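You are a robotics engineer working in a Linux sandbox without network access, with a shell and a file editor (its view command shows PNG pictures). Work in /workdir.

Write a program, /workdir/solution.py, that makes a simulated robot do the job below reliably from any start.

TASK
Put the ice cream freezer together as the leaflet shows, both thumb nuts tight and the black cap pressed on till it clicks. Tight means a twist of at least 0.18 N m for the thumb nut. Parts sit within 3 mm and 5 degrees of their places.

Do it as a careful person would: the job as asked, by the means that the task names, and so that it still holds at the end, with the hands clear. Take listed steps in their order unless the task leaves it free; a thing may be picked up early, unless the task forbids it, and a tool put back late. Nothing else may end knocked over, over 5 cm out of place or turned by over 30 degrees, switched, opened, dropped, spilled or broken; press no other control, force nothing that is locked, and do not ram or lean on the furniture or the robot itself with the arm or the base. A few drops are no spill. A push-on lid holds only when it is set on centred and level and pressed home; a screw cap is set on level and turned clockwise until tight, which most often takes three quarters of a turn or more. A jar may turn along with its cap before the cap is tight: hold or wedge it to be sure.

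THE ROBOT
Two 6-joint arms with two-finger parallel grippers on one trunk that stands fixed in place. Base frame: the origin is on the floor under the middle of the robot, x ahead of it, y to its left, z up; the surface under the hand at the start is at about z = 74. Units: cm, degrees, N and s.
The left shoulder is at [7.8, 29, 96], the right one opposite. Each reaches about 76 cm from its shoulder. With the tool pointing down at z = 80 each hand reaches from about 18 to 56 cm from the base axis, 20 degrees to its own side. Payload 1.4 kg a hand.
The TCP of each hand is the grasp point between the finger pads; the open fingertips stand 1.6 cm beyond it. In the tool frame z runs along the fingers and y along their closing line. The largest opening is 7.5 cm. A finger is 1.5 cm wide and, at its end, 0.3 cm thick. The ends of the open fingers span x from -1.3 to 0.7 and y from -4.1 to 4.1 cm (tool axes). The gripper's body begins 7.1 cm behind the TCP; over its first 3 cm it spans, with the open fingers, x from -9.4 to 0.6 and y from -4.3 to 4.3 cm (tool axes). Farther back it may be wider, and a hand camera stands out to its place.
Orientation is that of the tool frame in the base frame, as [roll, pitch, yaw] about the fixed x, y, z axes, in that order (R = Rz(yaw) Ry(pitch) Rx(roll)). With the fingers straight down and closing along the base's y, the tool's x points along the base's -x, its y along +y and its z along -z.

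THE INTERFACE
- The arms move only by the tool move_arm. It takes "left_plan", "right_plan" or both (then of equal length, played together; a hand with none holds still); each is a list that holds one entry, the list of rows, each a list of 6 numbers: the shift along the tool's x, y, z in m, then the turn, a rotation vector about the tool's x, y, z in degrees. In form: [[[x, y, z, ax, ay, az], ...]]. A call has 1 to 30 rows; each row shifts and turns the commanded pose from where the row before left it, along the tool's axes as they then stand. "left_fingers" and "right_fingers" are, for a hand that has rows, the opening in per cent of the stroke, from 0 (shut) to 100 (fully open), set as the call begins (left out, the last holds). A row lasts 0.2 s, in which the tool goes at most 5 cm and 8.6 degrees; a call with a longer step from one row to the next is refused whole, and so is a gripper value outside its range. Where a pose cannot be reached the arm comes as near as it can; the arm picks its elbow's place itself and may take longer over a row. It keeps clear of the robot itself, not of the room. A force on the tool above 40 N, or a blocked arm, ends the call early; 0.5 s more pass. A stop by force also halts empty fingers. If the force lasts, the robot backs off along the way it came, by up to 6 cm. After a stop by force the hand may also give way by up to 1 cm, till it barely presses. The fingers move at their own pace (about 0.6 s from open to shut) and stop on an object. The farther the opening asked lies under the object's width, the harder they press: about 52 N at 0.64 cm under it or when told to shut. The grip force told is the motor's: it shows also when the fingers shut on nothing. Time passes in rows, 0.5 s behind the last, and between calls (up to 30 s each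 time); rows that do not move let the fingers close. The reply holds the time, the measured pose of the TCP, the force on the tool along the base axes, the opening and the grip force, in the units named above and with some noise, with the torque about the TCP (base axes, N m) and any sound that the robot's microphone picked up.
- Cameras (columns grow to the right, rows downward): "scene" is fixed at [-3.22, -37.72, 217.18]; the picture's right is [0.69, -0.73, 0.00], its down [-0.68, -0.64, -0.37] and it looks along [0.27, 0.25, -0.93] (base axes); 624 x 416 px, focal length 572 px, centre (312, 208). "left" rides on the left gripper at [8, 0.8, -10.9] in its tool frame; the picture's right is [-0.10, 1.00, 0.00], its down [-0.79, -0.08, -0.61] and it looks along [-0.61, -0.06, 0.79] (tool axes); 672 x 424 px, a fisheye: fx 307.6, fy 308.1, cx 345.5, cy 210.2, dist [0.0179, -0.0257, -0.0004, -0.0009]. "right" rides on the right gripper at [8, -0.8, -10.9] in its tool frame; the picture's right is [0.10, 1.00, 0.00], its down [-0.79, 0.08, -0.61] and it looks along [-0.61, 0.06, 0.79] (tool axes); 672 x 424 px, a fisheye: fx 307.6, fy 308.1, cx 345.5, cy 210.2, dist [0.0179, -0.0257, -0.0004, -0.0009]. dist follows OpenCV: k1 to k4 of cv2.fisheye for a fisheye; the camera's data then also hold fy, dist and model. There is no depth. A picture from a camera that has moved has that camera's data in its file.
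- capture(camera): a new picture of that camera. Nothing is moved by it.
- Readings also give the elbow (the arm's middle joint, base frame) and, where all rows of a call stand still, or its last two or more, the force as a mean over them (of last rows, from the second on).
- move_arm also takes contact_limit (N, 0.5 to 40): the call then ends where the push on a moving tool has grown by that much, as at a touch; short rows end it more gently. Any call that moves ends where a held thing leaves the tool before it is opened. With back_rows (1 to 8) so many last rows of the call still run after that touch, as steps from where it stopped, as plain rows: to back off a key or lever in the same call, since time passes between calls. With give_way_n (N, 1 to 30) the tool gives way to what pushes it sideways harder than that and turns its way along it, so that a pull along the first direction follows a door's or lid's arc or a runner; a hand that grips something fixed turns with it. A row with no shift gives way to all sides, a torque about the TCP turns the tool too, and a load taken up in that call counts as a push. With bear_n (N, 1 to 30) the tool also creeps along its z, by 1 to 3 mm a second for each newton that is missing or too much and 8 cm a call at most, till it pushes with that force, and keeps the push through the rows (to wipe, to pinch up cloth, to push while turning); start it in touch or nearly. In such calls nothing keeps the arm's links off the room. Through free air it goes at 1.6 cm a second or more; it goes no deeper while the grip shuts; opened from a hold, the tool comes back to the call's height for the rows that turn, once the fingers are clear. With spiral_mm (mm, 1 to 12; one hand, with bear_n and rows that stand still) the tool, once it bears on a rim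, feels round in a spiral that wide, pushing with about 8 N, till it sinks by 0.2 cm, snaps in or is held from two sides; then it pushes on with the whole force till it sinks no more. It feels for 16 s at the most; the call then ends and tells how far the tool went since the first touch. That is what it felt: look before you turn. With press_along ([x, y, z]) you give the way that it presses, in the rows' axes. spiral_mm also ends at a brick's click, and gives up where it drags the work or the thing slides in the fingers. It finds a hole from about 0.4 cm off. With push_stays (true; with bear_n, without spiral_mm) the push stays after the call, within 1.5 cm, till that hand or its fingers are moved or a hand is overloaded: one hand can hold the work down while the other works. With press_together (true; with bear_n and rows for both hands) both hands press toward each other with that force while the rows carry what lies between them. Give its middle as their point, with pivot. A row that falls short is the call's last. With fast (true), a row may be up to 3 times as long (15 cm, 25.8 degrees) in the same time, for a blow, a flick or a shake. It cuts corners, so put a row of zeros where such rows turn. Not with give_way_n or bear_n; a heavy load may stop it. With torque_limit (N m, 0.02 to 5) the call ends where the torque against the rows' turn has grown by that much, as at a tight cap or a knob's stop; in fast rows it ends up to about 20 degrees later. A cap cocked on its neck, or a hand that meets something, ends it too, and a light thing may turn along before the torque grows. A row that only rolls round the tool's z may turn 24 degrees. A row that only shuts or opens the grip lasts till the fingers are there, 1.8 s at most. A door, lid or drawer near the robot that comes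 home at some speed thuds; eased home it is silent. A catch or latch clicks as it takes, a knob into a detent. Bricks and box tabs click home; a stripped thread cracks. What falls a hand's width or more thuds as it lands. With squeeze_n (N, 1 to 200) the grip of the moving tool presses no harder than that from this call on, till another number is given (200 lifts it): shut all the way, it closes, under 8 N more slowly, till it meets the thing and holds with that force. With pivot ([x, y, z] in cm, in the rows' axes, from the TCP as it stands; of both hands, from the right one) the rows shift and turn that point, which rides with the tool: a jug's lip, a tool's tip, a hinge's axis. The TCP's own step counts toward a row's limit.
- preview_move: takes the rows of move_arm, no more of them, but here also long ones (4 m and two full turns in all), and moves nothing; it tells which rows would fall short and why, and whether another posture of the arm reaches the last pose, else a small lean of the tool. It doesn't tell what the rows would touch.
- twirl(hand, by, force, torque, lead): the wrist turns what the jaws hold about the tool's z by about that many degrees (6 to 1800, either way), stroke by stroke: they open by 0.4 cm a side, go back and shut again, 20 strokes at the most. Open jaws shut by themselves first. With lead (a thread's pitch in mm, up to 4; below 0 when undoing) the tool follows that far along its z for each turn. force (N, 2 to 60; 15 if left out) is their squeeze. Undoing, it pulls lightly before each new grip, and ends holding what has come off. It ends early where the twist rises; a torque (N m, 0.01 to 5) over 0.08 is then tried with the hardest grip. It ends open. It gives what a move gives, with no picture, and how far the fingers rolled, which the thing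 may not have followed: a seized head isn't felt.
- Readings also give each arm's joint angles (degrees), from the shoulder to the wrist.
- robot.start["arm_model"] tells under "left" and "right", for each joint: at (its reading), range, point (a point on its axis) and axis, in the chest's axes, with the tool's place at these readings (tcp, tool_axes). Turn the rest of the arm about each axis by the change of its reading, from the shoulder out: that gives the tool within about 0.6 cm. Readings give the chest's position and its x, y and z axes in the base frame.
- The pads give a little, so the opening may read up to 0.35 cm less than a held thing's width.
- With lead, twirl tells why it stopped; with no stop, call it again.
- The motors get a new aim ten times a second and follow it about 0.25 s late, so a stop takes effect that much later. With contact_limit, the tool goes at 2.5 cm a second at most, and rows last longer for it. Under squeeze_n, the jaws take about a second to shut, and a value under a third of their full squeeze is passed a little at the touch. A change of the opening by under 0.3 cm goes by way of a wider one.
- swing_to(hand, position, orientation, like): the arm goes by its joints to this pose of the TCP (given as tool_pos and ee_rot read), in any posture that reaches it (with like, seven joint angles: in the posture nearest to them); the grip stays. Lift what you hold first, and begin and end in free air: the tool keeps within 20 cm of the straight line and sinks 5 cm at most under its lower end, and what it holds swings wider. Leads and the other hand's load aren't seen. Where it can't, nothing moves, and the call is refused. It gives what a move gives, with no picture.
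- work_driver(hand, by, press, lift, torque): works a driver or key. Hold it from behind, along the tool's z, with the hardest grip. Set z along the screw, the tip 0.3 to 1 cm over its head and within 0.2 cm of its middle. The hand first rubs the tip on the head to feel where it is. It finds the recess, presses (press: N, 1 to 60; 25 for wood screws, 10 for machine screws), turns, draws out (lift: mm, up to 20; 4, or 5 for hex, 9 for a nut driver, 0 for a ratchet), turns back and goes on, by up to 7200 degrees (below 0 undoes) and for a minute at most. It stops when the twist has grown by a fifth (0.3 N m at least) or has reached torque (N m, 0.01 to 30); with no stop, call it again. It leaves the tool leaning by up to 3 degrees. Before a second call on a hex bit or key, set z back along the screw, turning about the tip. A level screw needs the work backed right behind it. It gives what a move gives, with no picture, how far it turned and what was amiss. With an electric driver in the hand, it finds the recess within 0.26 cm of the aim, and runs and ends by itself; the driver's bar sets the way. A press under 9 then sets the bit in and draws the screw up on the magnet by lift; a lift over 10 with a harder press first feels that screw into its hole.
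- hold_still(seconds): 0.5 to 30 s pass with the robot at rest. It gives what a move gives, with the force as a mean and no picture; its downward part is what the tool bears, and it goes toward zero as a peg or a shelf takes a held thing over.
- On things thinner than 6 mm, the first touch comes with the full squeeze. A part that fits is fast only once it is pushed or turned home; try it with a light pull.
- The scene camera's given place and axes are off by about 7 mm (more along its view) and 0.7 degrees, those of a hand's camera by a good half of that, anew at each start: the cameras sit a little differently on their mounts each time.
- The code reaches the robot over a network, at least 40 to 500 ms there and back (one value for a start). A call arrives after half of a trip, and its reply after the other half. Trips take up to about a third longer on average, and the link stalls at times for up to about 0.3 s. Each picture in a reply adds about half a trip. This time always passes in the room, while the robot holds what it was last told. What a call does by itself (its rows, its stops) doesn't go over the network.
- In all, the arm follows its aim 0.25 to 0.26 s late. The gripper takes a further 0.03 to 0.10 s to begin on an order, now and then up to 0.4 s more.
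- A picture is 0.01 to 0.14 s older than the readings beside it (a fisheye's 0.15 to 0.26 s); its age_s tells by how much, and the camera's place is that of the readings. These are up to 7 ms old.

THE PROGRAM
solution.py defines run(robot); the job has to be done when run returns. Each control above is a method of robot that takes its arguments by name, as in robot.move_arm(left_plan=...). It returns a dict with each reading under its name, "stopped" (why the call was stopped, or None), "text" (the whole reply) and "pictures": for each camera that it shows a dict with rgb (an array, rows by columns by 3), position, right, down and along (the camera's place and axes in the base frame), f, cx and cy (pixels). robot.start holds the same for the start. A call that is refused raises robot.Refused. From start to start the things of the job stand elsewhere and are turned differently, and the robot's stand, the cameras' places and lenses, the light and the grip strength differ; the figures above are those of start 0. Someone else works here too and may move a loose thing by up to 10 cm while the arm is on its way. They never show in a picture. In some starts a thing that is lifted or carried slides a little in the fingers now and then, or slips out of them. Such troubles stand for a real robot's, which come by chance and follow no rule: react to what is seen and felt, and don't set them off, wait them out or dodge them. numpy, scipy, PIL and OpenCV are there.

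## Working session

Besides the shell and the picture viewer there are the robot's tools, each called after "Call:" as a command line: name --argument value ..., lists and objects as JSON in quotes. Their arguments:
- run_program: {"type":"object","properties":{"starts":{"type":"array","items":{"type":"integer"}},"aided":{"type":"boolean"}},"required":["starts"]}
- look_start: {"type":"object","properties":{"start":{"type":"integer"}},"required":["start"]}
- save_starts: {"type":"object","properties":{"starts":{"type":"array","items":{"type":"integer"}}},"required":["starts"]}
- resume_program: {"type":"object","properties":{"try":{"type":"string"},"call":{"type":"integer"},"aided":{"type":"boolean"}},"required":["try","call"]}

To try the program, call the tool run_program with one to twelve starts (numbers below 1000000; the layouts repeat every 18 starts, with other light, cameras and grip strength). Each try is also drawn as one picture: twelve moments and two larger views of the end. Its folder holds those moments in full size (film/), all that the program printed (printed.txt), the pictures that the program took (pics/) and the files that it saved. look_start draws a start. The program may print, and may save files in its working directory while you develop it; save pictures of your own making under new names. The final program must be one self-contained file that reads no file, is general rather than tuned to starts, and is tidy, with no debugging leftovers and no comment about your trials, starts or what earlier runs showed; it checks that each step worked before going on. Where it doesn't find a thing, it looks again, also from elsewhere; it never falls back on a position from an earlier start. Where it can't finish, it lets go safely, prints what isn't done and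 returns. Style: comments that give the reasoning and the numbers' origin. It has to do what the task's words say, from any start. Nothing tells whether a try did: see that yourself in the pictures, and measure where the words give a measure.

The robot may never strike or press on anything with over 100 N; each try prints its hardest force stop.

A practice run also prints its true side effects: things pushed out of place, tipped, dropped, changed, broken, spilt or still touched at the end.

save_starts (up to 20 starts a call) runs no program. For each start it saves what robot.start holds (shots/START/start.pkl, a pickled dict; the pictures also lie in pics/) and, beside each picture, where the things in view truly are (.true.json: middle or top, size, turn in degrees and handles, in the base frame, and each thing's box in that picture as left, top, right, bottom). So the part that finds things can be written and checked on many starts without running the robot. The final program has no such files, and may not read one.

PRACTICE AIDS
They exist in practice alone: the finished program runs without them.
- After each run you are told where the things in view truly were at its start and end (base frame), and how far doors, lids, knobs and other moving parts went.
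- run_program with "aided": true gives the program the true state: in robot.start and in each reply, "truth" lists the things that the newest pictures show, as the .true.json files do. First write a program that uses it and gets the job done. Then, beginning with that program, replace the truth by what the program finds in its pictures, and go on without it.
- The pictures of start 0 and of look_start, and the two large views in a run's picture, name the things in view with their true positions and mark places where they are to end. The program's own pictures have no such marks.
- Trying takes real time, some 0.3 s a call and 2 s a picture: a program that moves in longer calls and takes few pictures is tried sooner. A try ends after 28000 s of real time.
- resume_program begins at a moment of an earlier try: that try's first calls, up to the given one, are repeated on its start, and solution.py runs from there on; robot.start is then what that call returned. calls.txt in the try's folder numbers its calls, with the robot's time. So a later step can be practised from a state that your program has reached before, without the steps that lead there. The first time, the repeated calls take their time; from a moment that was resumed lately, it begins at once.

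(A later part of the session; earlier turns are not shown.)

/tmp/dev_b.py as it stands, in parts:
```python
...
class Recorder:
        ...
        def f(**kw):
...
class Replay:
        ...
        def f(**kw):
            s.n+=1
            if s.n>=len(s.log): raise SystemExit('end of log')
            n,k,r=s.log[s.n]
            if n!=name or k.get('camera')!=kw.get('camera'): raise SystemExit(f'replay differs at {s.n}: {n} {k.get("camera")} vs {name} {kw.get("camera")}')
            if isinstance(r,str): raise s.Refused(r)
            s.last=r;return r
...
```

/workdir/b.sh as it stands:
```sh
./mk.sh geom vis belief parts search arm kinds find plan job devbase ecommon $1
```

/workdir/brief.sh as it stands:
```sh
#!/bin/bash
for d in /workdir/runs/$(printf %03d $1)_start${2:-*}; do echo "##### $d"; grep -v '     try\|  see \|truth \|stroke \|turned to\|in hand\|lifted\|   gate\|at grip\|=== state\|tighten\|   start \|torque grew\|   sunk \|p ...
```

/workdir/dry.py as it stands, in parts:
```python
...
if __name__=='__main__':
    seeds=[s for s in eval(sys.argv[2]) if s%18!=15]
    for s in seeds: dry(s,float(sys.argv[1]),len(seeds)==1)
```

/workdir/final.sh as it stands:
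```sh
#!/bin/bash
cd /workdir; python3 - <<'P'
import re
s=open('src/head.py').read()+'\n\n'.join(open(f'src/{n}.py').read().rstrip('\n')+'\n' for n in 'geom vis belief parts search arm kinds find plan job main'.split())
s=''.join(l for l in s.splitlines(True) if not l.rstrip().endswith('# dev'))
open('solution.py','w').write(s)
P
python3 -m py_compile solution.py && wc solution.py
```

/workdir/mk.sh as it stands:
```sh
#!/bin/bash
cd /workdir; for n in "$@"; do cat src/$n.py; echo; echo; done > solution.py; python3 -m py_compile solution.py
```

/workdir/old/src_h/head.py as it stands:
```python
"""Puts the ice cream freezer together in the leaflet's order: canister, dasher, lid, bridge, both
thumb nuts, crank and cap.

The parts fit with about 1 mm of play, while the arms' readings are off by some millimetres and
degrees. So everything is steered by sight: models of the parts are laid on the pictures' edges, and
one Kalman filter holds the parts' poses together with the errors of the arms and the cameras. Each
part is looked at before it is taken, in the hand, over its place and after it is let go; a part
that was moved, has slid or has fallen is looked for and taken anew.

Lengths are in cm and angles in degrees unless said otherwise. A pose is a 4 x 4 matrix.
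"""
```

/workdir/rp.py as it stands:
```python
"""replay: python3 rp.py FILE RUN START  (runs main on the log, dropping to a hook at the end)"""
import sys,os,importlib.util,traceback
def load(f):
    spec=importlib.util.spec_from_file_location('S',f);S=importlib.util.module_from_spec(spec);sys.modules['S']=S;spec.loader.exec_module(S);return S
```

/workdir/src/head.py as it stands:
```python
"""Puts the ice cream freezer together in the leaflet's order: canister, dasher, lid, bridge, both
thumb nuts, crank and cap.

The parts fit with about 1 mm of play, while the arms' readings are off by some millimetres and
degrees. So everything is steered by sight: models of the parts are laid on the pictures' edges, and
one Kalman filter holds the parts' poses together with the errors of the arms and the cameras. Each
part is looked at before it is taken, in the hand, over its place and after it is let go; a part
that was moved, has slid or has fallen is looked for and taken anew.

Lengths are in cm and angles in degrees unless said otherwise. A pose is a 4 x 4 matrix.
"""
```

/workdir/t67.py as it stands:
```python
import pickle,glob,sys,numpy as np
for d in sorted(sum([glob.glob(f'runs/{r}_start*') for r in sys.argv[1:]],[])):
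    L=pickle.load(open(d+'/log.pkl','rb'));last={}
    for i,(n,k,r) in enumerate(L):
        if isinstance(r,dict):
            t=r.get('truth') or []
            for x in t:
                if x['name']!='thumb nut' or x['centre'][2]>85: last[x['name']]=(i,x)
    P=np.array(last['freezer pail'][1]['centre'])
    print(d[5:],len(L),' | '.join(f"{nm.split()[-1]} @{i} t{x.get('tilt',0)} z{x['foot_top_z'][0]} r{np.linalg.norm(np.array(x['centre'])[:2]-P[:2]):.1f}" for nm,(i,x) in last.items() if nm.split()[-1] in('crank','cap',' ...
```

Call:
look_start --start 33

```text
time: 0.0
left_tool_pos: [29.36, 41.21, 100.44]
left_ee_rot: [179.4, -0.5, -179.8]
left_contact_force: [0.3, 0.1, -0.1]
left_ft_torque: [0.0, -0.04, -0.02]
left_gripper_width: 7.5
left_gripper_force: 0.1
left_joint angles: [-21.6, 6.3, 0.0, 92.4, 81.5, 90.8, -21.4]
left_elbow: [10.6, 31.8, 122.2]
right_tool_pos: [30.2, -30.03, 100.47]
right_ee_rot: [179.4, -1.0, 179.9]
right_contact_force: [-1.0, -0.4, -0.1]
right_ft_torque: [-0.01, 0.0, 0.02]
right_gripper_width: 7.5
right_gripper_force: 0.0
right_joint angles: [-0.4, 4.0, 0.0, 95.0, 82.0, 89.4, -0.3]
right_elbow: [9.91, -29.99, 122.3]
chest position: [0.01, -0.0, 96.0]
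chest axes: [[1.0, 0.0, 0.0], [0.0, 1.0, 0.0], [0.0, 0.0, 1.0]]
pictures: runs/040_start33/pics/000_scene.png, runs/040_start33/pics/000_right.png, runs/040_start33/pics/000_left.png
```

View /workdir/runs/040_start33/pics/000_scene.png

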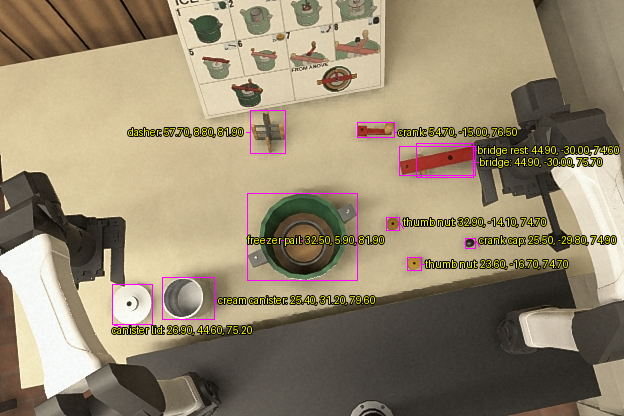

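```bash
cd /workdir && ls runs/040_start33 runs/040_start33/pics; ls shots; cmp solution.py /tmp/final_a.py && echo same
```

```text
runs/040_start33:
pics

runs/040_start33/pics:
000_left.json
000_left.png
000_right.json
000_right.png
000_scene.json
000_scene.png
0
1
10
11
12
13
14
16
17
2
3
4
5
6
7
8
9
same
```

Call:
save_starts --starts '[33]'

```text
shots/33: start.pkl, pics/000_scene.true.json, pics/000_right.true.json, pics/000_left.true.json
```

```bash
cd /workdir && ln -sfn 33 shots/15 && sed -i 's/ if s%18!=15\]/]/' dry.py && ./b.sh m1 && cp solution.py /tmp/dev_c.py && export SOL=/tmp/dev_c.py; python3 dry.py 0 '[33]' | grep -v '^  \|^===' | cut -c1-200; (python3 dry.py 0 'range(15,200,18)' & python3 dry.py 0.3 'range(213,400,18)'; wait) | cut -c1-300
```

```text
PICK canister left cost 0.1 lean 4 [25.16 35.07 84.84]
FIT canister cost 0.1 lean 4
PICK dasher left cost 1.5 lean 28 [57.41  9.22 86.92]
FIT dasher cost 0.5 lean 28
PICK lid left cost 0.0 lean 0 [26.98 44.67 76.72]
FIT lid cost 0.0 lean 0
PICK bridge right cost 1.3 lean 8 [ 44.9  -30.04  76.58]
FIT bridge cost 0.3 lean 8
PICK nut right cost 1.0 lean 0 [ 32.99 -14.07  76.05]
FIT nut cost 0.9 lean 0
SCREW right 0 20.0 190.0
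PICK nut left cost 1.7 lean 8 [ 23.59 -16.65  76.12]
FIT nut cost 1.0 lean 8
SCREW left 0 305.0 475.0
PICK crank right cost 1.7 lean 16 [ 55.31 -12.38  75.94]
FIT crank cost 1.1 lean 16
PICK cap right cost 0.6 lean 8 [ 25.49 -29.84  75.98]
FIT cap cost 0.0 lean 8
33 L15 OK   12s [] [] {}
15 L15 OK   13s [] [] {}
213 L15 OK   14s ['moved dasher(58,1)'] [] {}
33 L15 OK   11s [] [] {}
231 L15 OK   11s [] [] {}
51 L15 OK   10s [] [] {}
249 L15 OK   13s ['moved dasher(50,14)', 'moved nut(30,-9)'] [] {}
69 L15 OK   11s [] [] {}
267 L15 OK   13s ['moved canister(31,25)', 'moved lid(32,42)', 'moved nut(32,-12)'] [] {}
87 L15 OK   11s [] [] {}
285 L15 OK   13s ['moved dasher(53,8)', 'moved cap(33,-25)'] [] {}
105 L15 OK   10s [] [] {}
303 L15 OK   12s ['moved dasher(55,6)'] [] {}
123 L15 OK   11s [] [] {}
141 L15 OK   10s [] [] {}
321 L15 OK   15s ['moved dasher(56,16)', 'moved nut(32,-9)', 'moved nut(24,-11)', 'moved cap(28,-33)'] [] {}
159 L15 OK   10s [] [] {}
339 L15 OK   14s ['moved canister(32,30)', 'moved lid(35,48)', 'moved nut(31,-8)', 'moved nut(28,-23)'] [] {}
177 L15 OK   11s [] [] {}
357 L15 OK   13s ['moved crank(57,-22)', 'moved cap(23,-39)'] [] {}
195 L15 OK   11s [] [] {}
375 L15 OK   15s ['moved canister(28,28)', 'moved lid(31,44)', 'moved bridge(51,-34)'] [] {}
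393 L15 OK   17s ['moved canister(33,25)', 'moved bridge(52,-28)'] [] {}
```

Call:
run_program --starts '[33]' --aided true

```text
start 33: the program ran to its end; ended at 976 s after 508 calls; force stops 0; side effects: none; picture: runs/042_start33/film.png
truly, at the start (base frame, cm): freezer pail middle [32.5, 5.9, 81.9], turned -74.0 degrees; cream canister middle [25.4, 31.2, 79.6], turned -18.0 degrees; dasher middle [57.7, 8.8, 81.9], turned -10.0 degrees; canister lid middle [26.9, 44.6, 75.2], turned -64.0 degrees; bridge middle [44.9, -30.0, 75.7], turned -89.0 degrees; crank middle [54.7, -15.0, 76.5], turned -103.0 degrees; thumb nut middle [32.9, -14.1, 74.7], turned 5.0 degrees; thumb nut middle [23.6, -16.7, 74.7], turned -65.0 degrees; crank cap middle [25.5, -29.8, 74.9], turned 163.0 degrees; bridge rest middle [44.9, -30.0, 74.6], turned -89.0 degrees
truly, at the end (base frame, cm): freezer pail middle [32.5, 5.9, 81.9], turned -74.0 degrees; cream canister middle [32.6, 5.8, 80.8], turned -92.0 degrees; dasher middle [32.5, 5.9, 83.5], turned -74.0 degrees; canister lid middle [32.6, 5.8, 87.0], turned -145.0 degrees; bridge middle [32.4, 5.9, 88.8], turned 106.0 degrees; crank middle [29.6, 5.1, 91.7], turned -164.0 degrees; thumb nut middle [29.8, 15.4, 89.8], turned -71.0 degrees; thumb nut middle [35.2, -3.6, 89.8], turned -132.0 degrees; crank cap middle [32.5, 5.9, 91.4], turned 132.0 degrees; bridge rest middle [44.9, -30.0, 74.6], turned -89.0 degrees
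```

```bash
cd /workdir && ./brief.sh 42 | cut -c1-200; ./final.sh && cmp solution.py /tmp/final_a.py && cp solution.py old/final_a.py
```

```text
##### /workdir/runs/042_start33
  survey 0 missing []
PICK canister left cost 0.1 lean 4 | FIT canister cost 0.0 lean 4  | rel[0.09-0.0.12] | 
PICK dasher left cost 1.1 lean 24 | FIT dasher cost 0.6 lean 24  | rel[0.230.010.09]True | 
PICK lid left cost 0.0 lean 0 | FIT lid cost 0.0 lean 0  | rel[0.18-0.020.15] | 
PICK bridge right cost 1.9 lean 16 | FIT bridge cost 0.6 lean 16  |      wiggled from 1.013326748648435 to 1.010389871207078
     wiggled from 1.009788061095005 to 1.024396932340931
     wiggled from 1.0129162887903327 to 0.15109130013226135
rel[0.090.10.17]True | 
PICK nut left cost 1.3 lean 12 | FIT nut cost 1.2 lean 12  | rel[0.010.580.22]True | 
SCREW left 0 295.0 465.0   | PICK nut left cost 1.1 lean 8 | FIT nut cost 1.0 lean 8  | rel[0.030.590.95]True | 
SCREW left 8 280.0 450.0   | PICK crank right cost 2.4 lean 24 | FIT crank cost 1.3 lean 24  | rel[0.040.248.01]True | 
PICK cap right cost 1.0 lean 12 | FIT cap cost 0.1 lean 12  |    press 12 [ 0.08 -0.1   0.21] F [ 0.5  1.2 14.5] snap
rel[0.110.160.73]True | 
DONE [('canister', True), ('dasher', True), ('lid', True), ('bridge', True), ('nut', np.True_), ('nut', np.True_), ('crank', True), ('cap', True)]
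  2163  15155 115094 solution.py
```

Call:
run_program --starts '[44,45,46,47,48,49]'

```text
start 44: the program ran to its end; ended at 1033 s after 581 calls; force stops 0; side effects: none; picture: runs/043_start44/film.png
truly, at the start (base frame, cm): freezer pail middle [53.6, 18.9, 81.9], turned 135.0 degrees; cream canister middle [54.3, 52.6, 79.6], turned 144.0 degrees; dasher middle [31.6, 33.9, 81.9], turned 99.0 degrees; canister lid middle [32.2, 52.2, 75.2], turned 20.0 degrees; bridge middle [55.8, -14.5, 75.7], turned -80.0 degrees; crank middle [30.1, 12.4, 76.5], turned -65.0 degrees; thumb nut middle [35.9, 2.9, 74.7], turned -105.0 degrees; thumb nut middle [46.5, 0.4, 74.7], turned 112.0 degrees; crank cap middle [37.3, -1.5, 74.9], turned 176.0 degrees; bridge rest middle [55.8, -14.5, 74.6], turned -80.0 degrees
truly, at the end (base frame, cm): freezer pail middle [53.7, 19.0, 81.9], turned 135.0 degrees; cream canister middle [53.8, 18.9, 80.8], turned 108.0 degrees; canister lid middle [53.8, 18.9, 87.0], turned -39.0 degrees; bridge middle [53.8, 18.9, 88.8], turned -45.0 degrees; crank middle [55.9, 21.1, 91.6], turned 45.0 degrees; thumb nut middle [46.7, 26.0, 89.8], turned -152.0 degrees; thumb nut middle [60.7, 12.0, 89.8], turned 93.0 degrees; crank cap middle [53.9, 19.0, 91.4], turned -153.0 degrees
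The freezer is put together.

start 45: the program ran to its end; ended at 1024 s after 539 calls; force stops 0; side effects: none; picture: runs/043_start45/film.png
truly, at the start (base frame, cm): freezer pail middle [39.3, 22.2, 81.9], turned -179.0 degrees; cream canister middle [62.8, 15.3, 79.6], turned -173.0 degrees; dasher middle [26.4, 40.7, 81.9], turned -100.0 degrees; canister lid middle [57.3, 56.1, 75.2], turned 0.0 degrees; bridge middle [51.6, -12.4, 75.7], turned -102.0 degrees; crank middle [36.0, -5.0, 76.5], turned 161.0 degrees; thumb nut middle [34.8, 9.5, 74.7], turned -165.0 degrees; thumb nut middle [40.5, 4.0, 74.7], turned 165.0 degrees; crank cap middle [56.0, 2.9, 74.9], turned -41.0 degrees; bridge rest middle [51.6, -12.4, 74.6], turned -102.0 degrees
truly, at the end (base frame, cm): freezer pail middle [39.3, 22.2, 81.9], turned -180.0 degrees; cream canister middle [39.4, 22.1, 80.8], turned -177.0 degrees; canister lid middle [39.5, 22.2, 87.0], turned -36.0 degrees; bridge middle [39.4, 22.2, 88.8], turned 0.0 degrees; crank middle [39.5, 25.1, 91.7], turned 91.0 degrees; thumb nut middle [29.4, 22.2, 89.8], turned 32.0 degrees; thumb nut middle [49.2, 22.2, 89.8], turned 116.0 degrees; crank cap middle [39.5, 22.1, 91.4], turned -32.0 degrees
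the canister is not where it was
The freezer is put together.

start 46: the program ran to its end; ended at 1210 s after 539 calls; force stops 0; side effects: none; picture: runs/043_start46/film.png
truly, at the start (base frame, cm): freezer pail middle [43.9, 15.0, 81.9], turned -177.0 degrees; cream canister middle [63.4, 44.2, 79.6], turned 176.0 degrees; dasher middle [50.7, 40.9, 81.9], turned -10.0 degrees; canister lid middle [29.2, 41.4, 75.2], turned 178.0 degrees; bridge middle [52.5, -18.0, 75.7], turned -91.0 degrees; crank middle [62.5, -5.0, 76.5], turned 55.0 degrees; thumb nut middle [45.9, -13.4, 74.7], turned -44.0 degrees; thumb nut middle [33.9, -26.0, 74.7], turned -35.0 degrees; crank cap middle [31.4, -0.1, 74.9], turned -146.0 degrees; bridge rest middle [52.5, -18.0, 74.6], turned -91.0 degrees
truly, at the end (base frame, cm): freezer pail middle [44.0, 15.1, 81.9], turned -178.0 degrees; cream canister middle [44.1, 15.0, 80.8], turned -179.0 degrees; canister lid middle [44.0, 15.1, 87.0], turned 107.0 degrees; bridge middle [44.0, 15.0, 88.8], turned -178.0 degrees; crank middle [44.0, 12.1, 91.6], turned -89.0 degrees; thumb nut middle [34.1, 14.7, 89.8], turned -25.0 degrees; thumb nut middle [53.9, 15.4, 89.8], turned -58.0 degrees; crank cap middle [43.9, 15.0, 91.4], turned -126.0 degrees
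the canister is not where it was
The freezer is put together.

start 47: the program ran to its end; ended at 944 s after 502 calls; force stops 0; side effects: none; picture: runs/043_start47/film.png
truly, at the start (base frame, cm): freezer pail middle [44.1, 21.6, 81.9], turned 78.0 degrees; cream canister middle [69.1, 21.7, 79.6], turned -163.0 degrees; dasher middle [44.4, 45.8, 81.9], turned -25.0 degrees; canister lid middle [57.6, 47.5, 75.2], turned 124.0 degrees; bridge middle [55.8, -8.7, 75.7], turned -90.0 degrees; crank middle [45.8, 2.6, 76.5], turned -12.0 degrees; thumb nut middle [36.6, -14.8, 74.7], turned -136.0 degrees; thumb nut middle [69.5, 11.7, 74.7], turned -113.0 degrees; crank cap middle [46.8, -5.3, 74.9], turned -154.0 degrees
truly, at the end (base frame, cm): freezer pail middle [44.2, 21.6, 81.9], turned 78.0 degrees; cream canister middle [44.3, 21.6, 80.8], turned -163.0 degrees; canister lid middle [44.2, 21.7, 87.0], turned 99.0 degrees; bridge middle [44.2, 21.6, 88.8], turned -102.0 degrees; crank middle [47.0, 20.9, 91.7], turned -15.0 degrees; thumb nut middle [42.0, 11.9, 89.8], turned 141.0 degrees; thumb nut middle [46.3, 31.3, 89.8], turned -161.0 degrees; crank cap middle [44.1, 21.7, 91.4], turned -133.0 degrees
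the cap is not where it was
The freezer is put together.

start 48: the program ran to its end; ended at 1049 s after 515 calls; force stops 0; side effects: none; picture: runs/043_start48/film.png
truly, at the start (base frame, cm): freezer pail middle [47.2, 7.8, 81.9], turned 92.0 degrees; cream canister middle [41.8, 31.1, 79.6], turned -95.0 degrees; dasher middle [28.0, 19.8, 81.9], turned -132.0 degrees; canister lid middle [42.1, 43.5, 75.2], turned -32.0 degrees; bridge middle [42.3, -25.3, 75.7], turned -78.0 degrees; crank middle [31.8, 4.7, 76.5], turned 124.0 degrees; thumb nut middle [26.3, -18.4, 74.7], turned 45.0 degrees; thumb nut middle [54.7, -7.6, 74.7], turned -172.0 degrees; crank cap middle [32.0, -26.7, 74.9], turned -7.0 degrees; bridge rest middle [42.3, -25.3, 74.6], turned -78.0 degrees
truly, at the end (base frame, cm): freezer pail middle [47.3, 7.8, 81.9], turned 92.0 degrees; cream canister middle [47.3, 7.8, 80.8], turned -126.0 degrees; canister lid middle [47.3, 7.8, 87.0], turned -86.0 degrees; bridge middle [47.3, 7.7, 88.8], turned -87.0 degrees; crank middle [44.3, 7.7, 91.7], turned -179.0 degrees; thumb nut middle [46.9, 17.7, 89.8], turned -114.0 degrees; thumb nut middle [47.6, -2.1, 89.8], turned 149.0 degrees; crank cap middle [47.3, 7.8, 91.4], turned 31.0 degrees; bridge rest middle [42.3, -25.3, 74.6], turned -78.0 degrees
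the nut left the fingers
The freezer is put together.

start 49: the program ran to its end; ended at 1321 s after 616 calls; force stops 0; side effects: none; picture: runs/043_start49/film.png
truly, at the start (base frame, cm): freezer pail middle [55.9, 6.5, 81.9], turned 74.0 degrees; cream canister middle [41.0, 42.2, 79.6], turned 99.0 degrees; dasher middle [43.9, 26.3, 81.9], turned -177.0 degrees; canister lid middle [57.6, 30.4, 75.2], turned 8.0 degrees; bridge middle [63.3, -23.0, 75.7], turned -96.0 degrees; crank middle [50.7, -18.1, 76.5], turned 44.0 degrees; thumb nut middle [39.3, 9.8, 74.7], turned -120.0 degrees; thumb nut middle [40.7, -0.9, 74.7], turned -131.0 degrees; crank cap middle [45.9, -11.9, 74.9], turned -102.0 degrees
truly, at the end (base frame, cm): freezer pail middle [56.0, 6.4, 81.9], turned 74.0 degrees; cream canister middle [56.1, 6.5, 80.8], turned 52.0 degrees; canister lid middle [56.0, 6.4, 87.0], turned -24.0 degrees; bridge middle [56.0, 6.5, 88.8], turned -106.0 degrees; crank middle [59.0, 5.6, 91.6], turned -16.0 degrees; thumb nut middle [53.3, -3.1, 89.8], turned -169.0 degrees; thumb nut middle [58.6, 16.0, 89.8], turned -176.0 degrees; crank cap middle [56.1, 6.4, 91.4], turned -76.0 degrees
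the nut left the fingers
The freezer is put together.
```

```bash
cd /workdir; ls runs/043_start45 runs/043_start45/film; head -30 runs/043_start45/calls.txt | cut -c1-220; ls runs/043_start45/pics | head -30; grep -ac "snap\|click" runs/043_*/calls.txt; grep -a "thud\|crack\|left the" runs/043_*/calls.txt | cut -c1-250
```

```text
runs/043_start45:
calls.txt
film
film.png
pics
printed.txt
solution.py

runs/043_start45/film:
00_0s.png
01_62s.png
02_95s.png
03_135s.png
04_168s.png
05_242s.png
06_302s.png
07_430s.png
08_542s.png
09_756s.png
10_887s.png
11_1024s.png
1 4.8 s move_arm
2 11.2 s move_arm
3 11.3 s capture
4 45.8 s move_arm
5 45.9 s capture
6 48.2 s move_arm
7 48.3 s capture
8 48.6 s capture
9 48.9 s capture
10 49.1 s capture
11 61.9 s move_arm
12 62.0 s capture
13 62.3 s capture
14 74.2 s move_arm
15 74.3 s capture
16 76.7 s move_arm
17 76.8 s capture
18 78.6 s move_arm
19 78.7 s capture
20 80.1 s move_arm
21 81.3 s move_arm
22 82.9 s move_arm
23 83.1 s capture
24 89.8 s move_arm
25 90.0 s capture
26 91.3 s move_arm
27 92.5 s move_arm
28 93.8 s move_arm
29 95.0 s move_arm
30 96.2 s move_arm
000_left.json
000_left.png
000_right.json
000_right.png
000_scene.json
000_scene.png
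004_scene.json
004_scene.png
007_left.json
007_left.png
009_left.json
009_left.png
010_scene.json
010_scene.png
011_left.json
011_left.png
012_right.json
012_right.png
015_scene.json
015_scene.png
016_left.json
016_left.png
019_left.json
019_left.png
021_left.json
021_left.png
023_left.json
023_left.png
028_left.json
028_left.png
runs/043_start44/calls.txt:0
runs/043_start45/calls.txt:0
runs/043_start46/calls.txt:0
runs/043_start47/calls.txt:0
runs/043_start48/calls.txt:0
runs/043_start49/calls.txt:0
```

View /workdir/runs/043_start45/film.png

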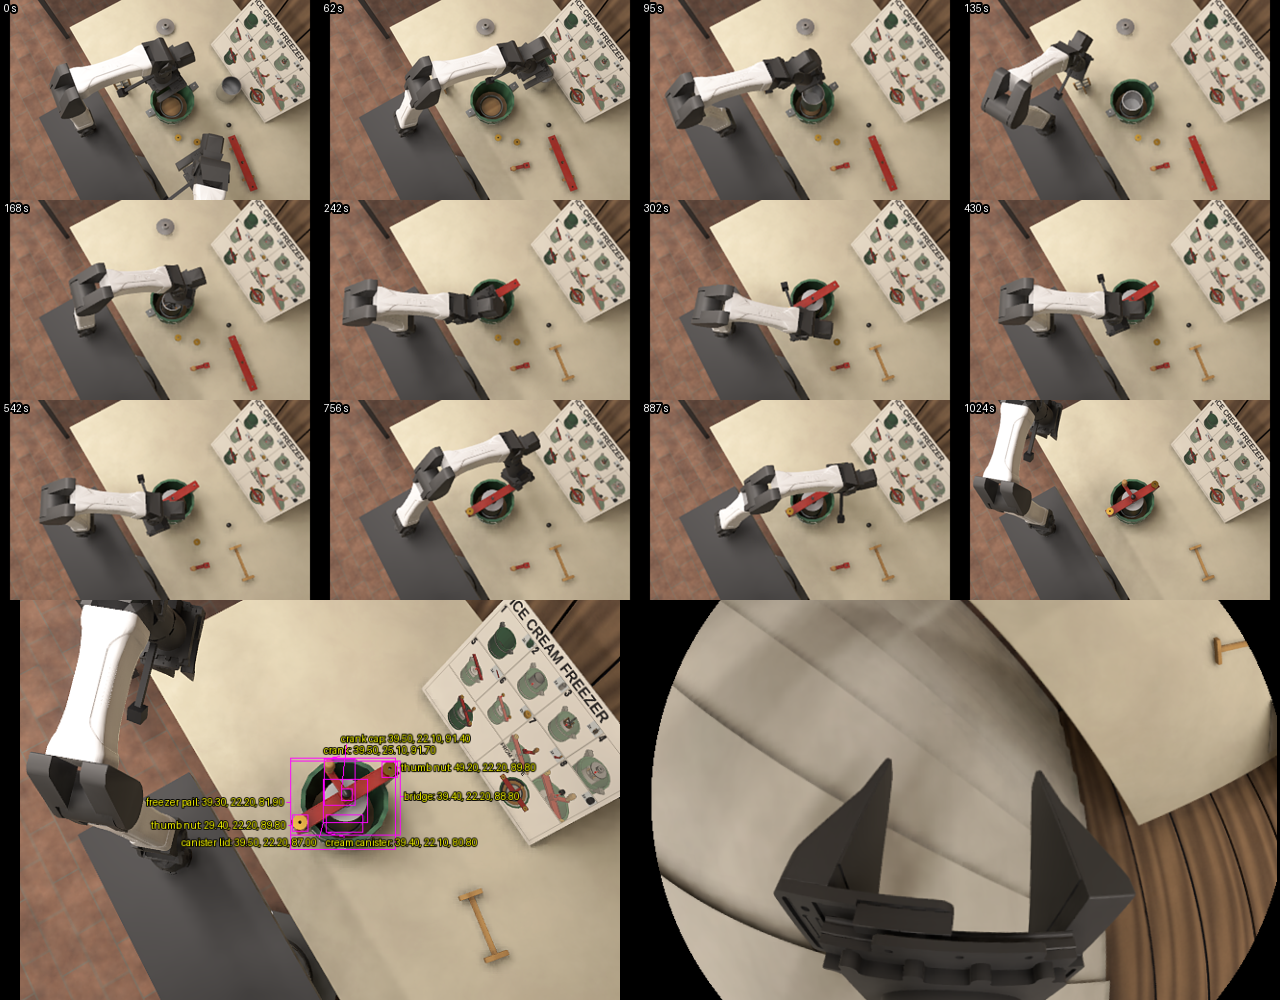

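```bash
cd /workdir && ls runs/043_start46/pics | grep png | head -20 | tr '\n' ' '; head -24 runs/043_start46/calls.txt | tr '\n' ';'; python3 - <<'E'
import cv2,numpy as np,glob
fs=['45/pics/000_scene','45/pics/007_left','45/pics/010_scene']
f46=sorted(glob.glob('runs/043_start46/pics/*.png'))
print([f[-14:] for f in f46[:12]])
ims=[cv2.resize(cv2.imread(f'runs/043_start{f}.png'),(672,424)) for f in fs]
ims+= [cv2.resize(cv2.imread(f),(672,424)) for f in (f46[2],f46[4],f46[5])]
cv2.imwrite('/tmp/m.png',np.vstack([np.hstack(ims[:3]),np.hstack(ims[3:])]))
E
```

```text
000_left.png 000_right.png 000_scene.png 004_scene.png 007_left.png 009_left.png 010_scene.png 011_left.png 012_right.png 015_scene.png 016_left.png 019_left.png 021_left.png 024_left.png 031_left.png 034_left.png 056_left.png 057_left.png 060_left.png 062_left.png 1 3.4 s move_arm;2 9.7 s move_arm;3 10.1 s capture;4 41.2 s move_arm;5 41.6 s capture;6 44.2 s move_arm;7 44.6 s capture;8 45.3 s capture;9 46.0 s capture;10 46.7 s capture;11 59.0 s move_arm;12 59.4 s capture;13 60.0 s capture;14 70.8 s move_arm;15 71.3 s capture;16 73.9 s move_arm;17 74.3 s capture;18 76.5 s move_arm;19 76.9 s capture;20 78.7 s move_arm;21 80.2 s move_arm;22 81.8 s move_arm;23 83.2 s move_arm;24 85.2 s move_arm;['s/000_left.png', '/000_right.png', '/000_scene.png', '/004_scene.png', 's/007_left.png', 's/009_left.png', '/010_scene.png', 's/011_left.png', '/012_right.png', '/015_scene.png', 's/016_left.png', 's/019_left.png']
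```

View /tmp/m.png

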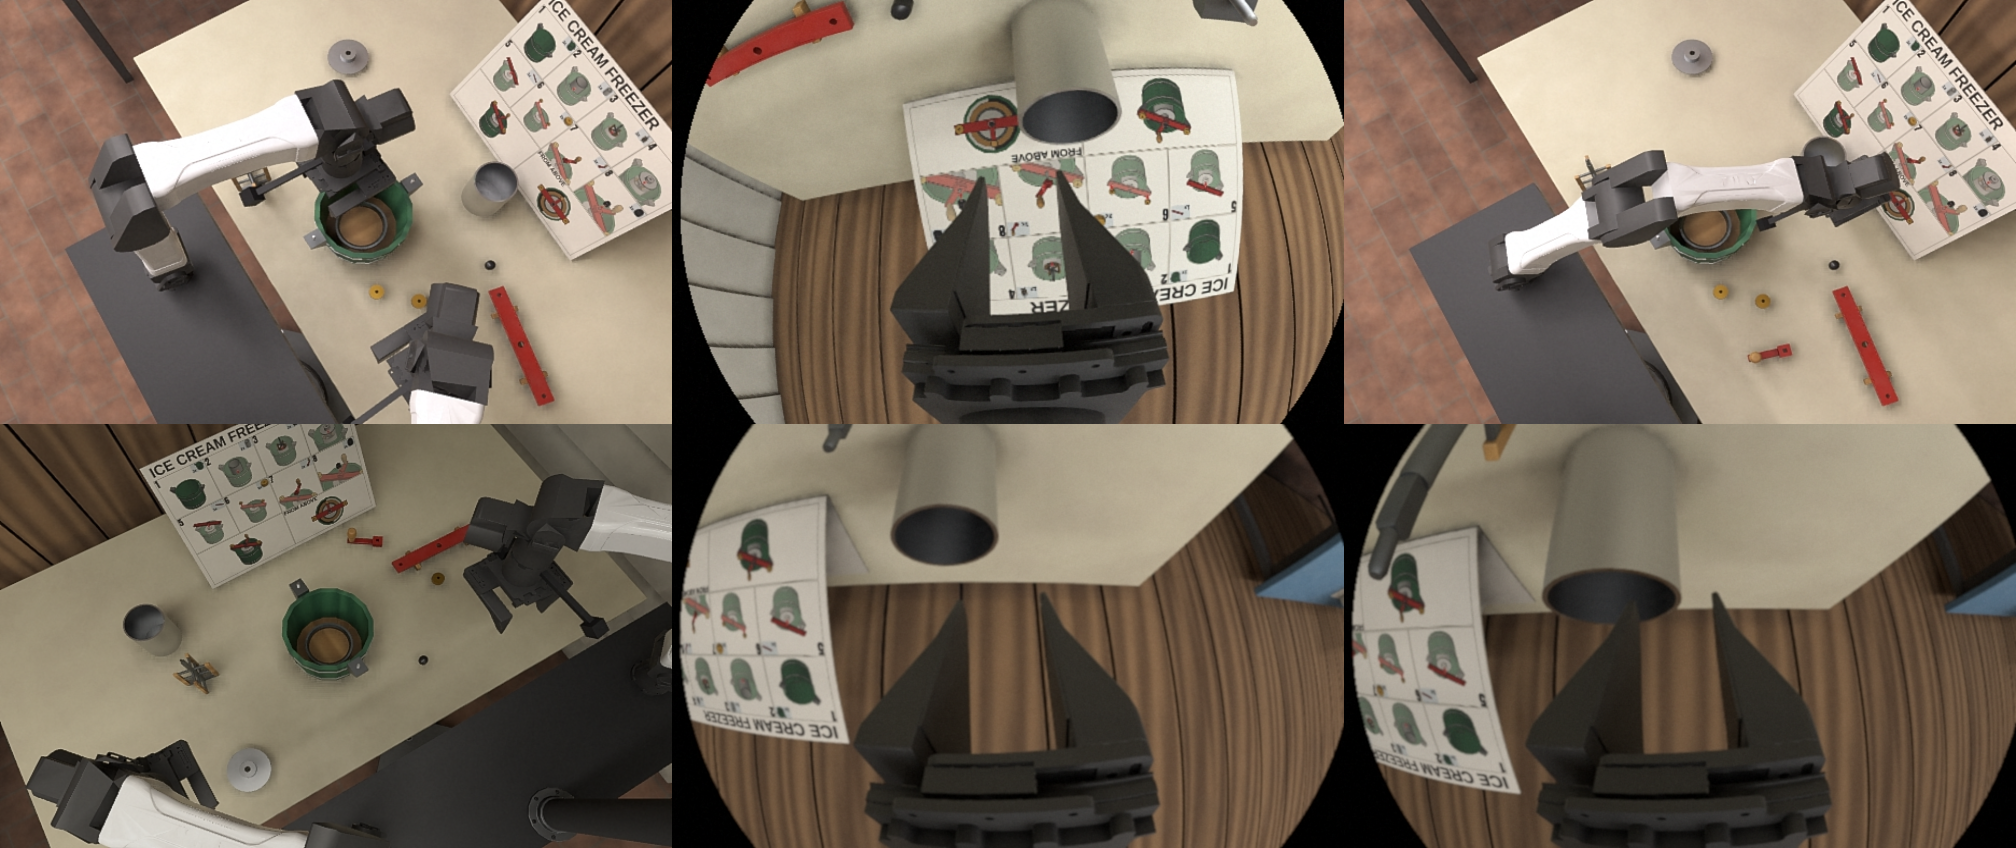

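```bash
cd /workdir && cmp solution.py old/final_a.py && echo same && wc -l solution.py && ls
```

```text
same
2163 solution.py
__pycache__
b.sh
brief.sh
crop.py
dbg.sh
dev.py
dry.py
ed.py
final.sh
kin0.py
last.sh
mk.sh
mont.py
o000_left.jpg
o000_right.jpg
off.py
old
pics
reach.py
rp.py
runs
sheet.py
shots
solution.py
src
stack.py
start0
t1.py
t10.py
t11.py
t12.py
t13.py
t14.py
t15.py
t16.py
t17.py
t18.py
t19.py
t2.py
t20.py
t21.py
t22.py
t23.py
t24.py
t25.py
t26.py
t27.py
t28.py
t29.py
t3.py
t30.py
t31.py
t32.py
t33.py
t34.py
t35.py
t36.py
t37.py
t4.py
t40.py
t41.py
t42.py
t43.py
t44.py
t45.py
t46.py
t47.py
t48.py
t49.py
t5.py
t50.py
t52.py
t53.py
t54.py
t55.py
t56.py
t57.py
t58.py
t59.py
t6.py
t60.py
t61.py
t62.py
t63.py
t64.py
t65.py
t66.py
t67.py
t68.py
t69.py
t7.py
t8.py
t9.py
v
v.png
z.py
```

Call:
run_program --starts '[50,51,52,53,54,55]'

```text
start 50: the program ran to its end; ended at 1178 s after 599 calls; force stops 0; side effects: none; picture: runs/044_start50/film.png
truly, at the start (base frame, cm): freezer pail middle [53.5, 20.3, 81.9], turned -91.0 degrees; cream canister middle [50.9, 43.1, 79.6], turned -2.0 degrees; dasher middle [39.7, 2.2, 81.9], turned 47.0 degrees; canister lid middle [54.3, 57.0, 75.2], turned -35.0 degrees; bridge middle [53.8, -17.2, 75.7], turned -108.0 degrees; crank middle [72.5, -18.1, 76.5], turned -50.0 degrees; thumb nut middle [37.6, 23.5, 74.7], turned 22.0 degrees; thumb nut middle [34.3, -16.4, 74.7], turned -17.0 degrees; crank cap middle [43.6, -20.3, 74.9], turned 80.0 degrees
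truly, at the end (base frame, cm): freezer pail middle [53.5, 20.3, 81.9], turned -92.0 degrees; cream canister middle [53.5, 20.3, 80.8], turned -67.0 degrees; canister lid middle [53.5, 20.2, 87.0], turned -98.0 degrees; bridge middle [53.5, 20.2, 88.8], turned -92.0 degrees; crank middle [56.5, 20.0, 91.6], turned -2.0 degrees; thumb nut middle [53.2, 10.4, 89.8], turned -60.0 degrees; thumb nut middle [53.8, 30.2, 89.8], turned -63.0 degrees; crank cap middle [53.6, 20.1, 91.4], turned 105.0 degrees
the canister left the fingers
the bridge left the fingers
The freezer is put together.

start 51: the program ran to its end; ended at 955 s after 464 calls; force stops 0; side effects: none; picture: runs/044_start51/film.png
truly, at the start (base frame, cm): freezer pail middle [32.5, 5.9, 81.9], turned -74.0 degrees; cream canister middle [25.6, 31.7, 79.6], turned -14.0 degrees; dasher middle [57.7, 8.8, 81.9], turned -10.0 degrees; canister lid middle [26.9, 44.6, 75.2], turned -64.0 degrees; bridge middle [44.9, -30.0, 75.7], turned -89.0 degrees; crank middle [54.7, -15.0, 76.5], turned -103.0 degrees; thumb nut middle [32.9, -14.1, 74.7], turned 5.0 degrees; thumb nut middle [23.6, -16.7, 74.7], turned -65.0 degrees; crank cap middle [25.5, -29.8, 74.9], turned 163.0 degrees; bridge rest middle [44.9, -30.0, 74.6], turned -89.0 degrees
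truly, at the end (base frame, cm): freezer pail middle [32.5, 5.9, 81.9], turned -74.0 degrees; cream canister middle [32.5, 6.0, 80.8], turned -62.0 degrees; dasher middle [32.4, 6.0, 83.5], turned -74.0 degrees; canister lid middle [32.4, 6.0, 87.0], turned -137.0 degrees; bridge middle [32.5, 5.9, 88.8], turned 106.0 degrees; crank middle [29.5, 5.2, 91.6], turned -164.0 degrees; thumb nut middle [29.8, 15.4, 89.8], turned -75.0 degrees; thumb nut middle [35.2, -3.6, 89.8], turned -42.0 degrees; crank cap middle [32.4, 6.0, 91.4], turned -99.0 degrees; bridge rest middle [44.9, -30.0, 74.6], turned -89.0 degrees
The freezer is put together.

start 52: the program ran to its end; ended at 1054 s after 487 calls; force stops 0; side effects: none; picture: runs/044_start52/film.png
truly, at the start (base frame, cm): freezer pail middle [37.9, 18.1, 81.9], turned -98.0 degrees; cream canister middle [55.6, 38.7, 79.6], turned -4.0 degrees; dasher middle [31.4, 38.1, 81.9], turned 99.0 degrees; canister lid middle [46.8, 56.6, 75.2], turned -91.0 degrees; bridge middle [47.3, -11.3, 75.7], turned -111.0 degrees; crank middle [49.9, 2.8, 76.5], turned 180.0 degrees; thumb nut middle [55.3, 14.3, 74.7], turned 107.0 degrees; thumb nut middle [23.6, 6.0, 74.7], turned -153.0 degrees; crank cap middle [38.8, -14.9, 74.9], turned 89.0 degrees; bridge rest middle [47.3, -11.3, 74.6], turned -111.0 degrees
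truly, at the end (base frame, cm): freezer pail middle [37.9, 18.1, 81.9], turned -98.0 degrees; cream canister middle [37.9, 18.2, 80.8], turned -47.0 degrees; canister lid middle [37.9, 18.2, 87.0], turned -134.0 degrees; bridge middle [37.9, 18.2, 88.8], turned -98.0 degrees; crank middle [35.0, 18.6, 91.7], turned 172.0 degrees; thumb nut middle [39.2, 27.9, 89.8], turned 79.0 degrees; thumb nut middle [36.5, 8.3, 89.8], turned 111.0 degrees; crank cap middle [38.0, 18.1, 91.4], turned 130.0 degrees
the canister is not where it was
the dasher has slid in the fingers
The freezer is put together.

start 53: the program ran to its end; ended at 1057 s after 527 calls; force stops 0; side effects: none; picture: runs/044_start53/film.png
truly, at the start (base frame, cm): freezer pail middle [46.5, 2.3, 81.9], turned -91.0 degrees; cream canister middle [49.8, 25.9, 79.6], turned 105.0 degrees; dasher middle [34.9, 21.1, 81.9], turned 70.0 degrees; canister lid middle [46.3, 42.8, 75.2], turned -171.0 degrees; bridge middle [56.2, -22.8, 75.7], turned -96.0 degrees; crank middle [38.0, -27.6, 76.5], turned -44.0 degrees; thumb nut middle [31.9, 7.9, 74.7], turned -10.0 degrees; thumb nut middle [31.8, 0.9, 74.7], turned 167.0 degrees; crank cap middle [38.1, -18.8, 74.9], turned 160.0 degrees; bridge rest middle [56.2, -22.8, 74.6], turned -96.0 degrees
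truly, at the end (base frame, cm): freezer pail middle [46.5, 2.3, 81.9], turned -91.0 degrees; cream canister middle [46.6, 2.3, 80.8], turned 81.0 degrees; dasher middle [46.7, 2.3, 83.5], turned 90.0 degrees; canister lid middle [46.7, 2.3, 87.0], turned 143.0 degrees; bridge middle [46.6, 2.3, 88.8], turned -91.0 degrees; crank middle [49.7, 2.3, 91.6], turned 0.0 degrees; thumb nut middle [46.4, -7.6, 89.8], turned -30.0 degrees; thumb nut middle [46.7, 12.2, 89.8], turned 90.0 degrees; crank cap middle [46.7, 2.3, 91.4], turned -169.0 degrees
the nut is not where it was
The freezer is put together.

start 54: the program ran to its end; ended at 1018 s after 570 calls; force stops 0; side effects: none; picture: runs/044_start54/film.png
truly, at the start (base frame, cm): freezer pail middle [46.3, 11.6, 81.9], turned -19.0 degrees; cream canister middle [33.4, 32.9, 79.6], turned 140.0 degrees; dasher middle [24.9, 17.4, 81.9], turned -90.0 degrees; canister lid middle [61.6, 40.3, 75.2], turned -155.0 degrees; bridge middle [48.3, -21.7, 75.7], turned -93.0 degrees; crank middle [39.3, -26.3, 76.5], turned -144.0 degrees; thumb nut middle [55.3, -10.7, 74.7], turned -108.0 degrees; thumb nut middle [35.4, -19.1, 74.7], turned 13.0 degrees; crank cap middle [23.8, -8.7, 74.9], turned 112.0 degrees; bridge rest middle [48.3, -21.7, 74.6], turned -93.0 degrees
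truly, at the end (base frame, cm): freezer pail middle [46.2, 11.6, 81.9], turned -19.0 degrees; cream canister middle [46.2, 11.7, 80.8], turned 100.0 degrees; canister lid middle [46.3, 11.7, 87.0], turned 166.0 degrees; bridge middle [46.3, 11.6, 88.8], turned -20.0 degrees; crank middle [45.3, 8.9, 91.7], turned -109.0 degrees; thumb nut middle [36.9, 14.9, 89.8], turned -78.0 degrees; thumb nut middle [55.6, 8.4, 89.8], turned 6.0 degrees; crank cap middle [46.3, 11.7, 91.4], turned -175.0 degrees
The freezer is put together.

start 55: the program ran to its end; ended at 1089 s after 527 calls; force stops 0; side effects: none; picture: runs/044_start55/film.png
truly, at the start (base frame, cm): freezer pail middle [49.4, 15.7, 81.9], turned -102.0 degrees; cream canister middle [43.2, 38.8, 79.6], turned 37.0 degrees; dasher middle [47.9, 55.4, 81.9], turned 158.0 degrees; canister lid middle [30.7, 39.0, 75.2], turned -178.0 degrees; bridge middle [56.9, -14.2, 75.7], turned -109.0 degrees; crank middle [42.9, -13.3, 76.5], turned -180.0 degrees; thumb nut middle [65.7, 12.4, 74.7], turned 66.0 degrees; thumb nut middle [35.4, -2.5, 74.7], turned 1.0 degrees; crank cap middle [35.2, -8.9, 74.9], turned -79.0 degrees; bridge rest middle [56.9, -14.2, 74.6], turned -109.0 degrees
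truly, at the end (base frame, cm): freezer pail middle [47.8, 14.9, 81.9], turned -100.0 degrees; cream canister middle [47.8, 14.8, 80.8], turned 1.0 degrees; canister lid middle [47.8, 14.8, 87.0], turned 126.0 degrees; bridge middle [47.8, 14.8, 88.8], turned -100.0 degrees; crank middle [44.9, 15.4, 91.7], turned 169.0 degrees; thumb nut middle [46.1, 5.1, 89.8], turned 13.0 degrees; thumb nut middle [49.6, 24.6, 89.8], turned -43.0 degrees; crank cap middle [47.9, 14.8, 91.4], turned -55.0 degrees
the dasher has slid in the fingers
The freezer is put together.
```

```bash
cd /workdir && python3 t67.py 044; python3 t67.py 043; ls runs/044_start50; cat runs/044_start50/printed.txt | tail -20; grep -i -c "click" runs/044_start5*/calls.txt
```

```text
calls.txt
film
film.png
pics
printed.txt
solution.py
the canister left the fingers
the bridge left the fingers
The freezer is put together.
runs/044_start50/calls.txt:0
runs/044_start51/calls.txt:0
runs/044_start52/calls.txt:0
runs/044_start53/calls.txt:0
runs/044_start54/calls.txt:0
runs/044_start55/calls.txt:0Traceback (most recent call last):
  File "/workdir/t67.py", line 3, in <module>
    L=pickle.load(open(d+'/log.pkl','rb'));last={}
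                  ~~~~^^^^^^^^^^^^^^^^^^^
FileNotFoundError: [Errno 2] No such file or directory: 'runs/044_start50/log.pkl'
Traceback (most recent call last):
  File "/workdir/t67.py", line 3, in <module>
    L=pickle.load(open(d+'/log.pkl','rb'));last={}
                  ~~~~^^^^^^^^^^^^^^^^^^^
FileNotFoundError: [Errno 2] No such file or directory: 'runs/043_start44/log.pkl'
```

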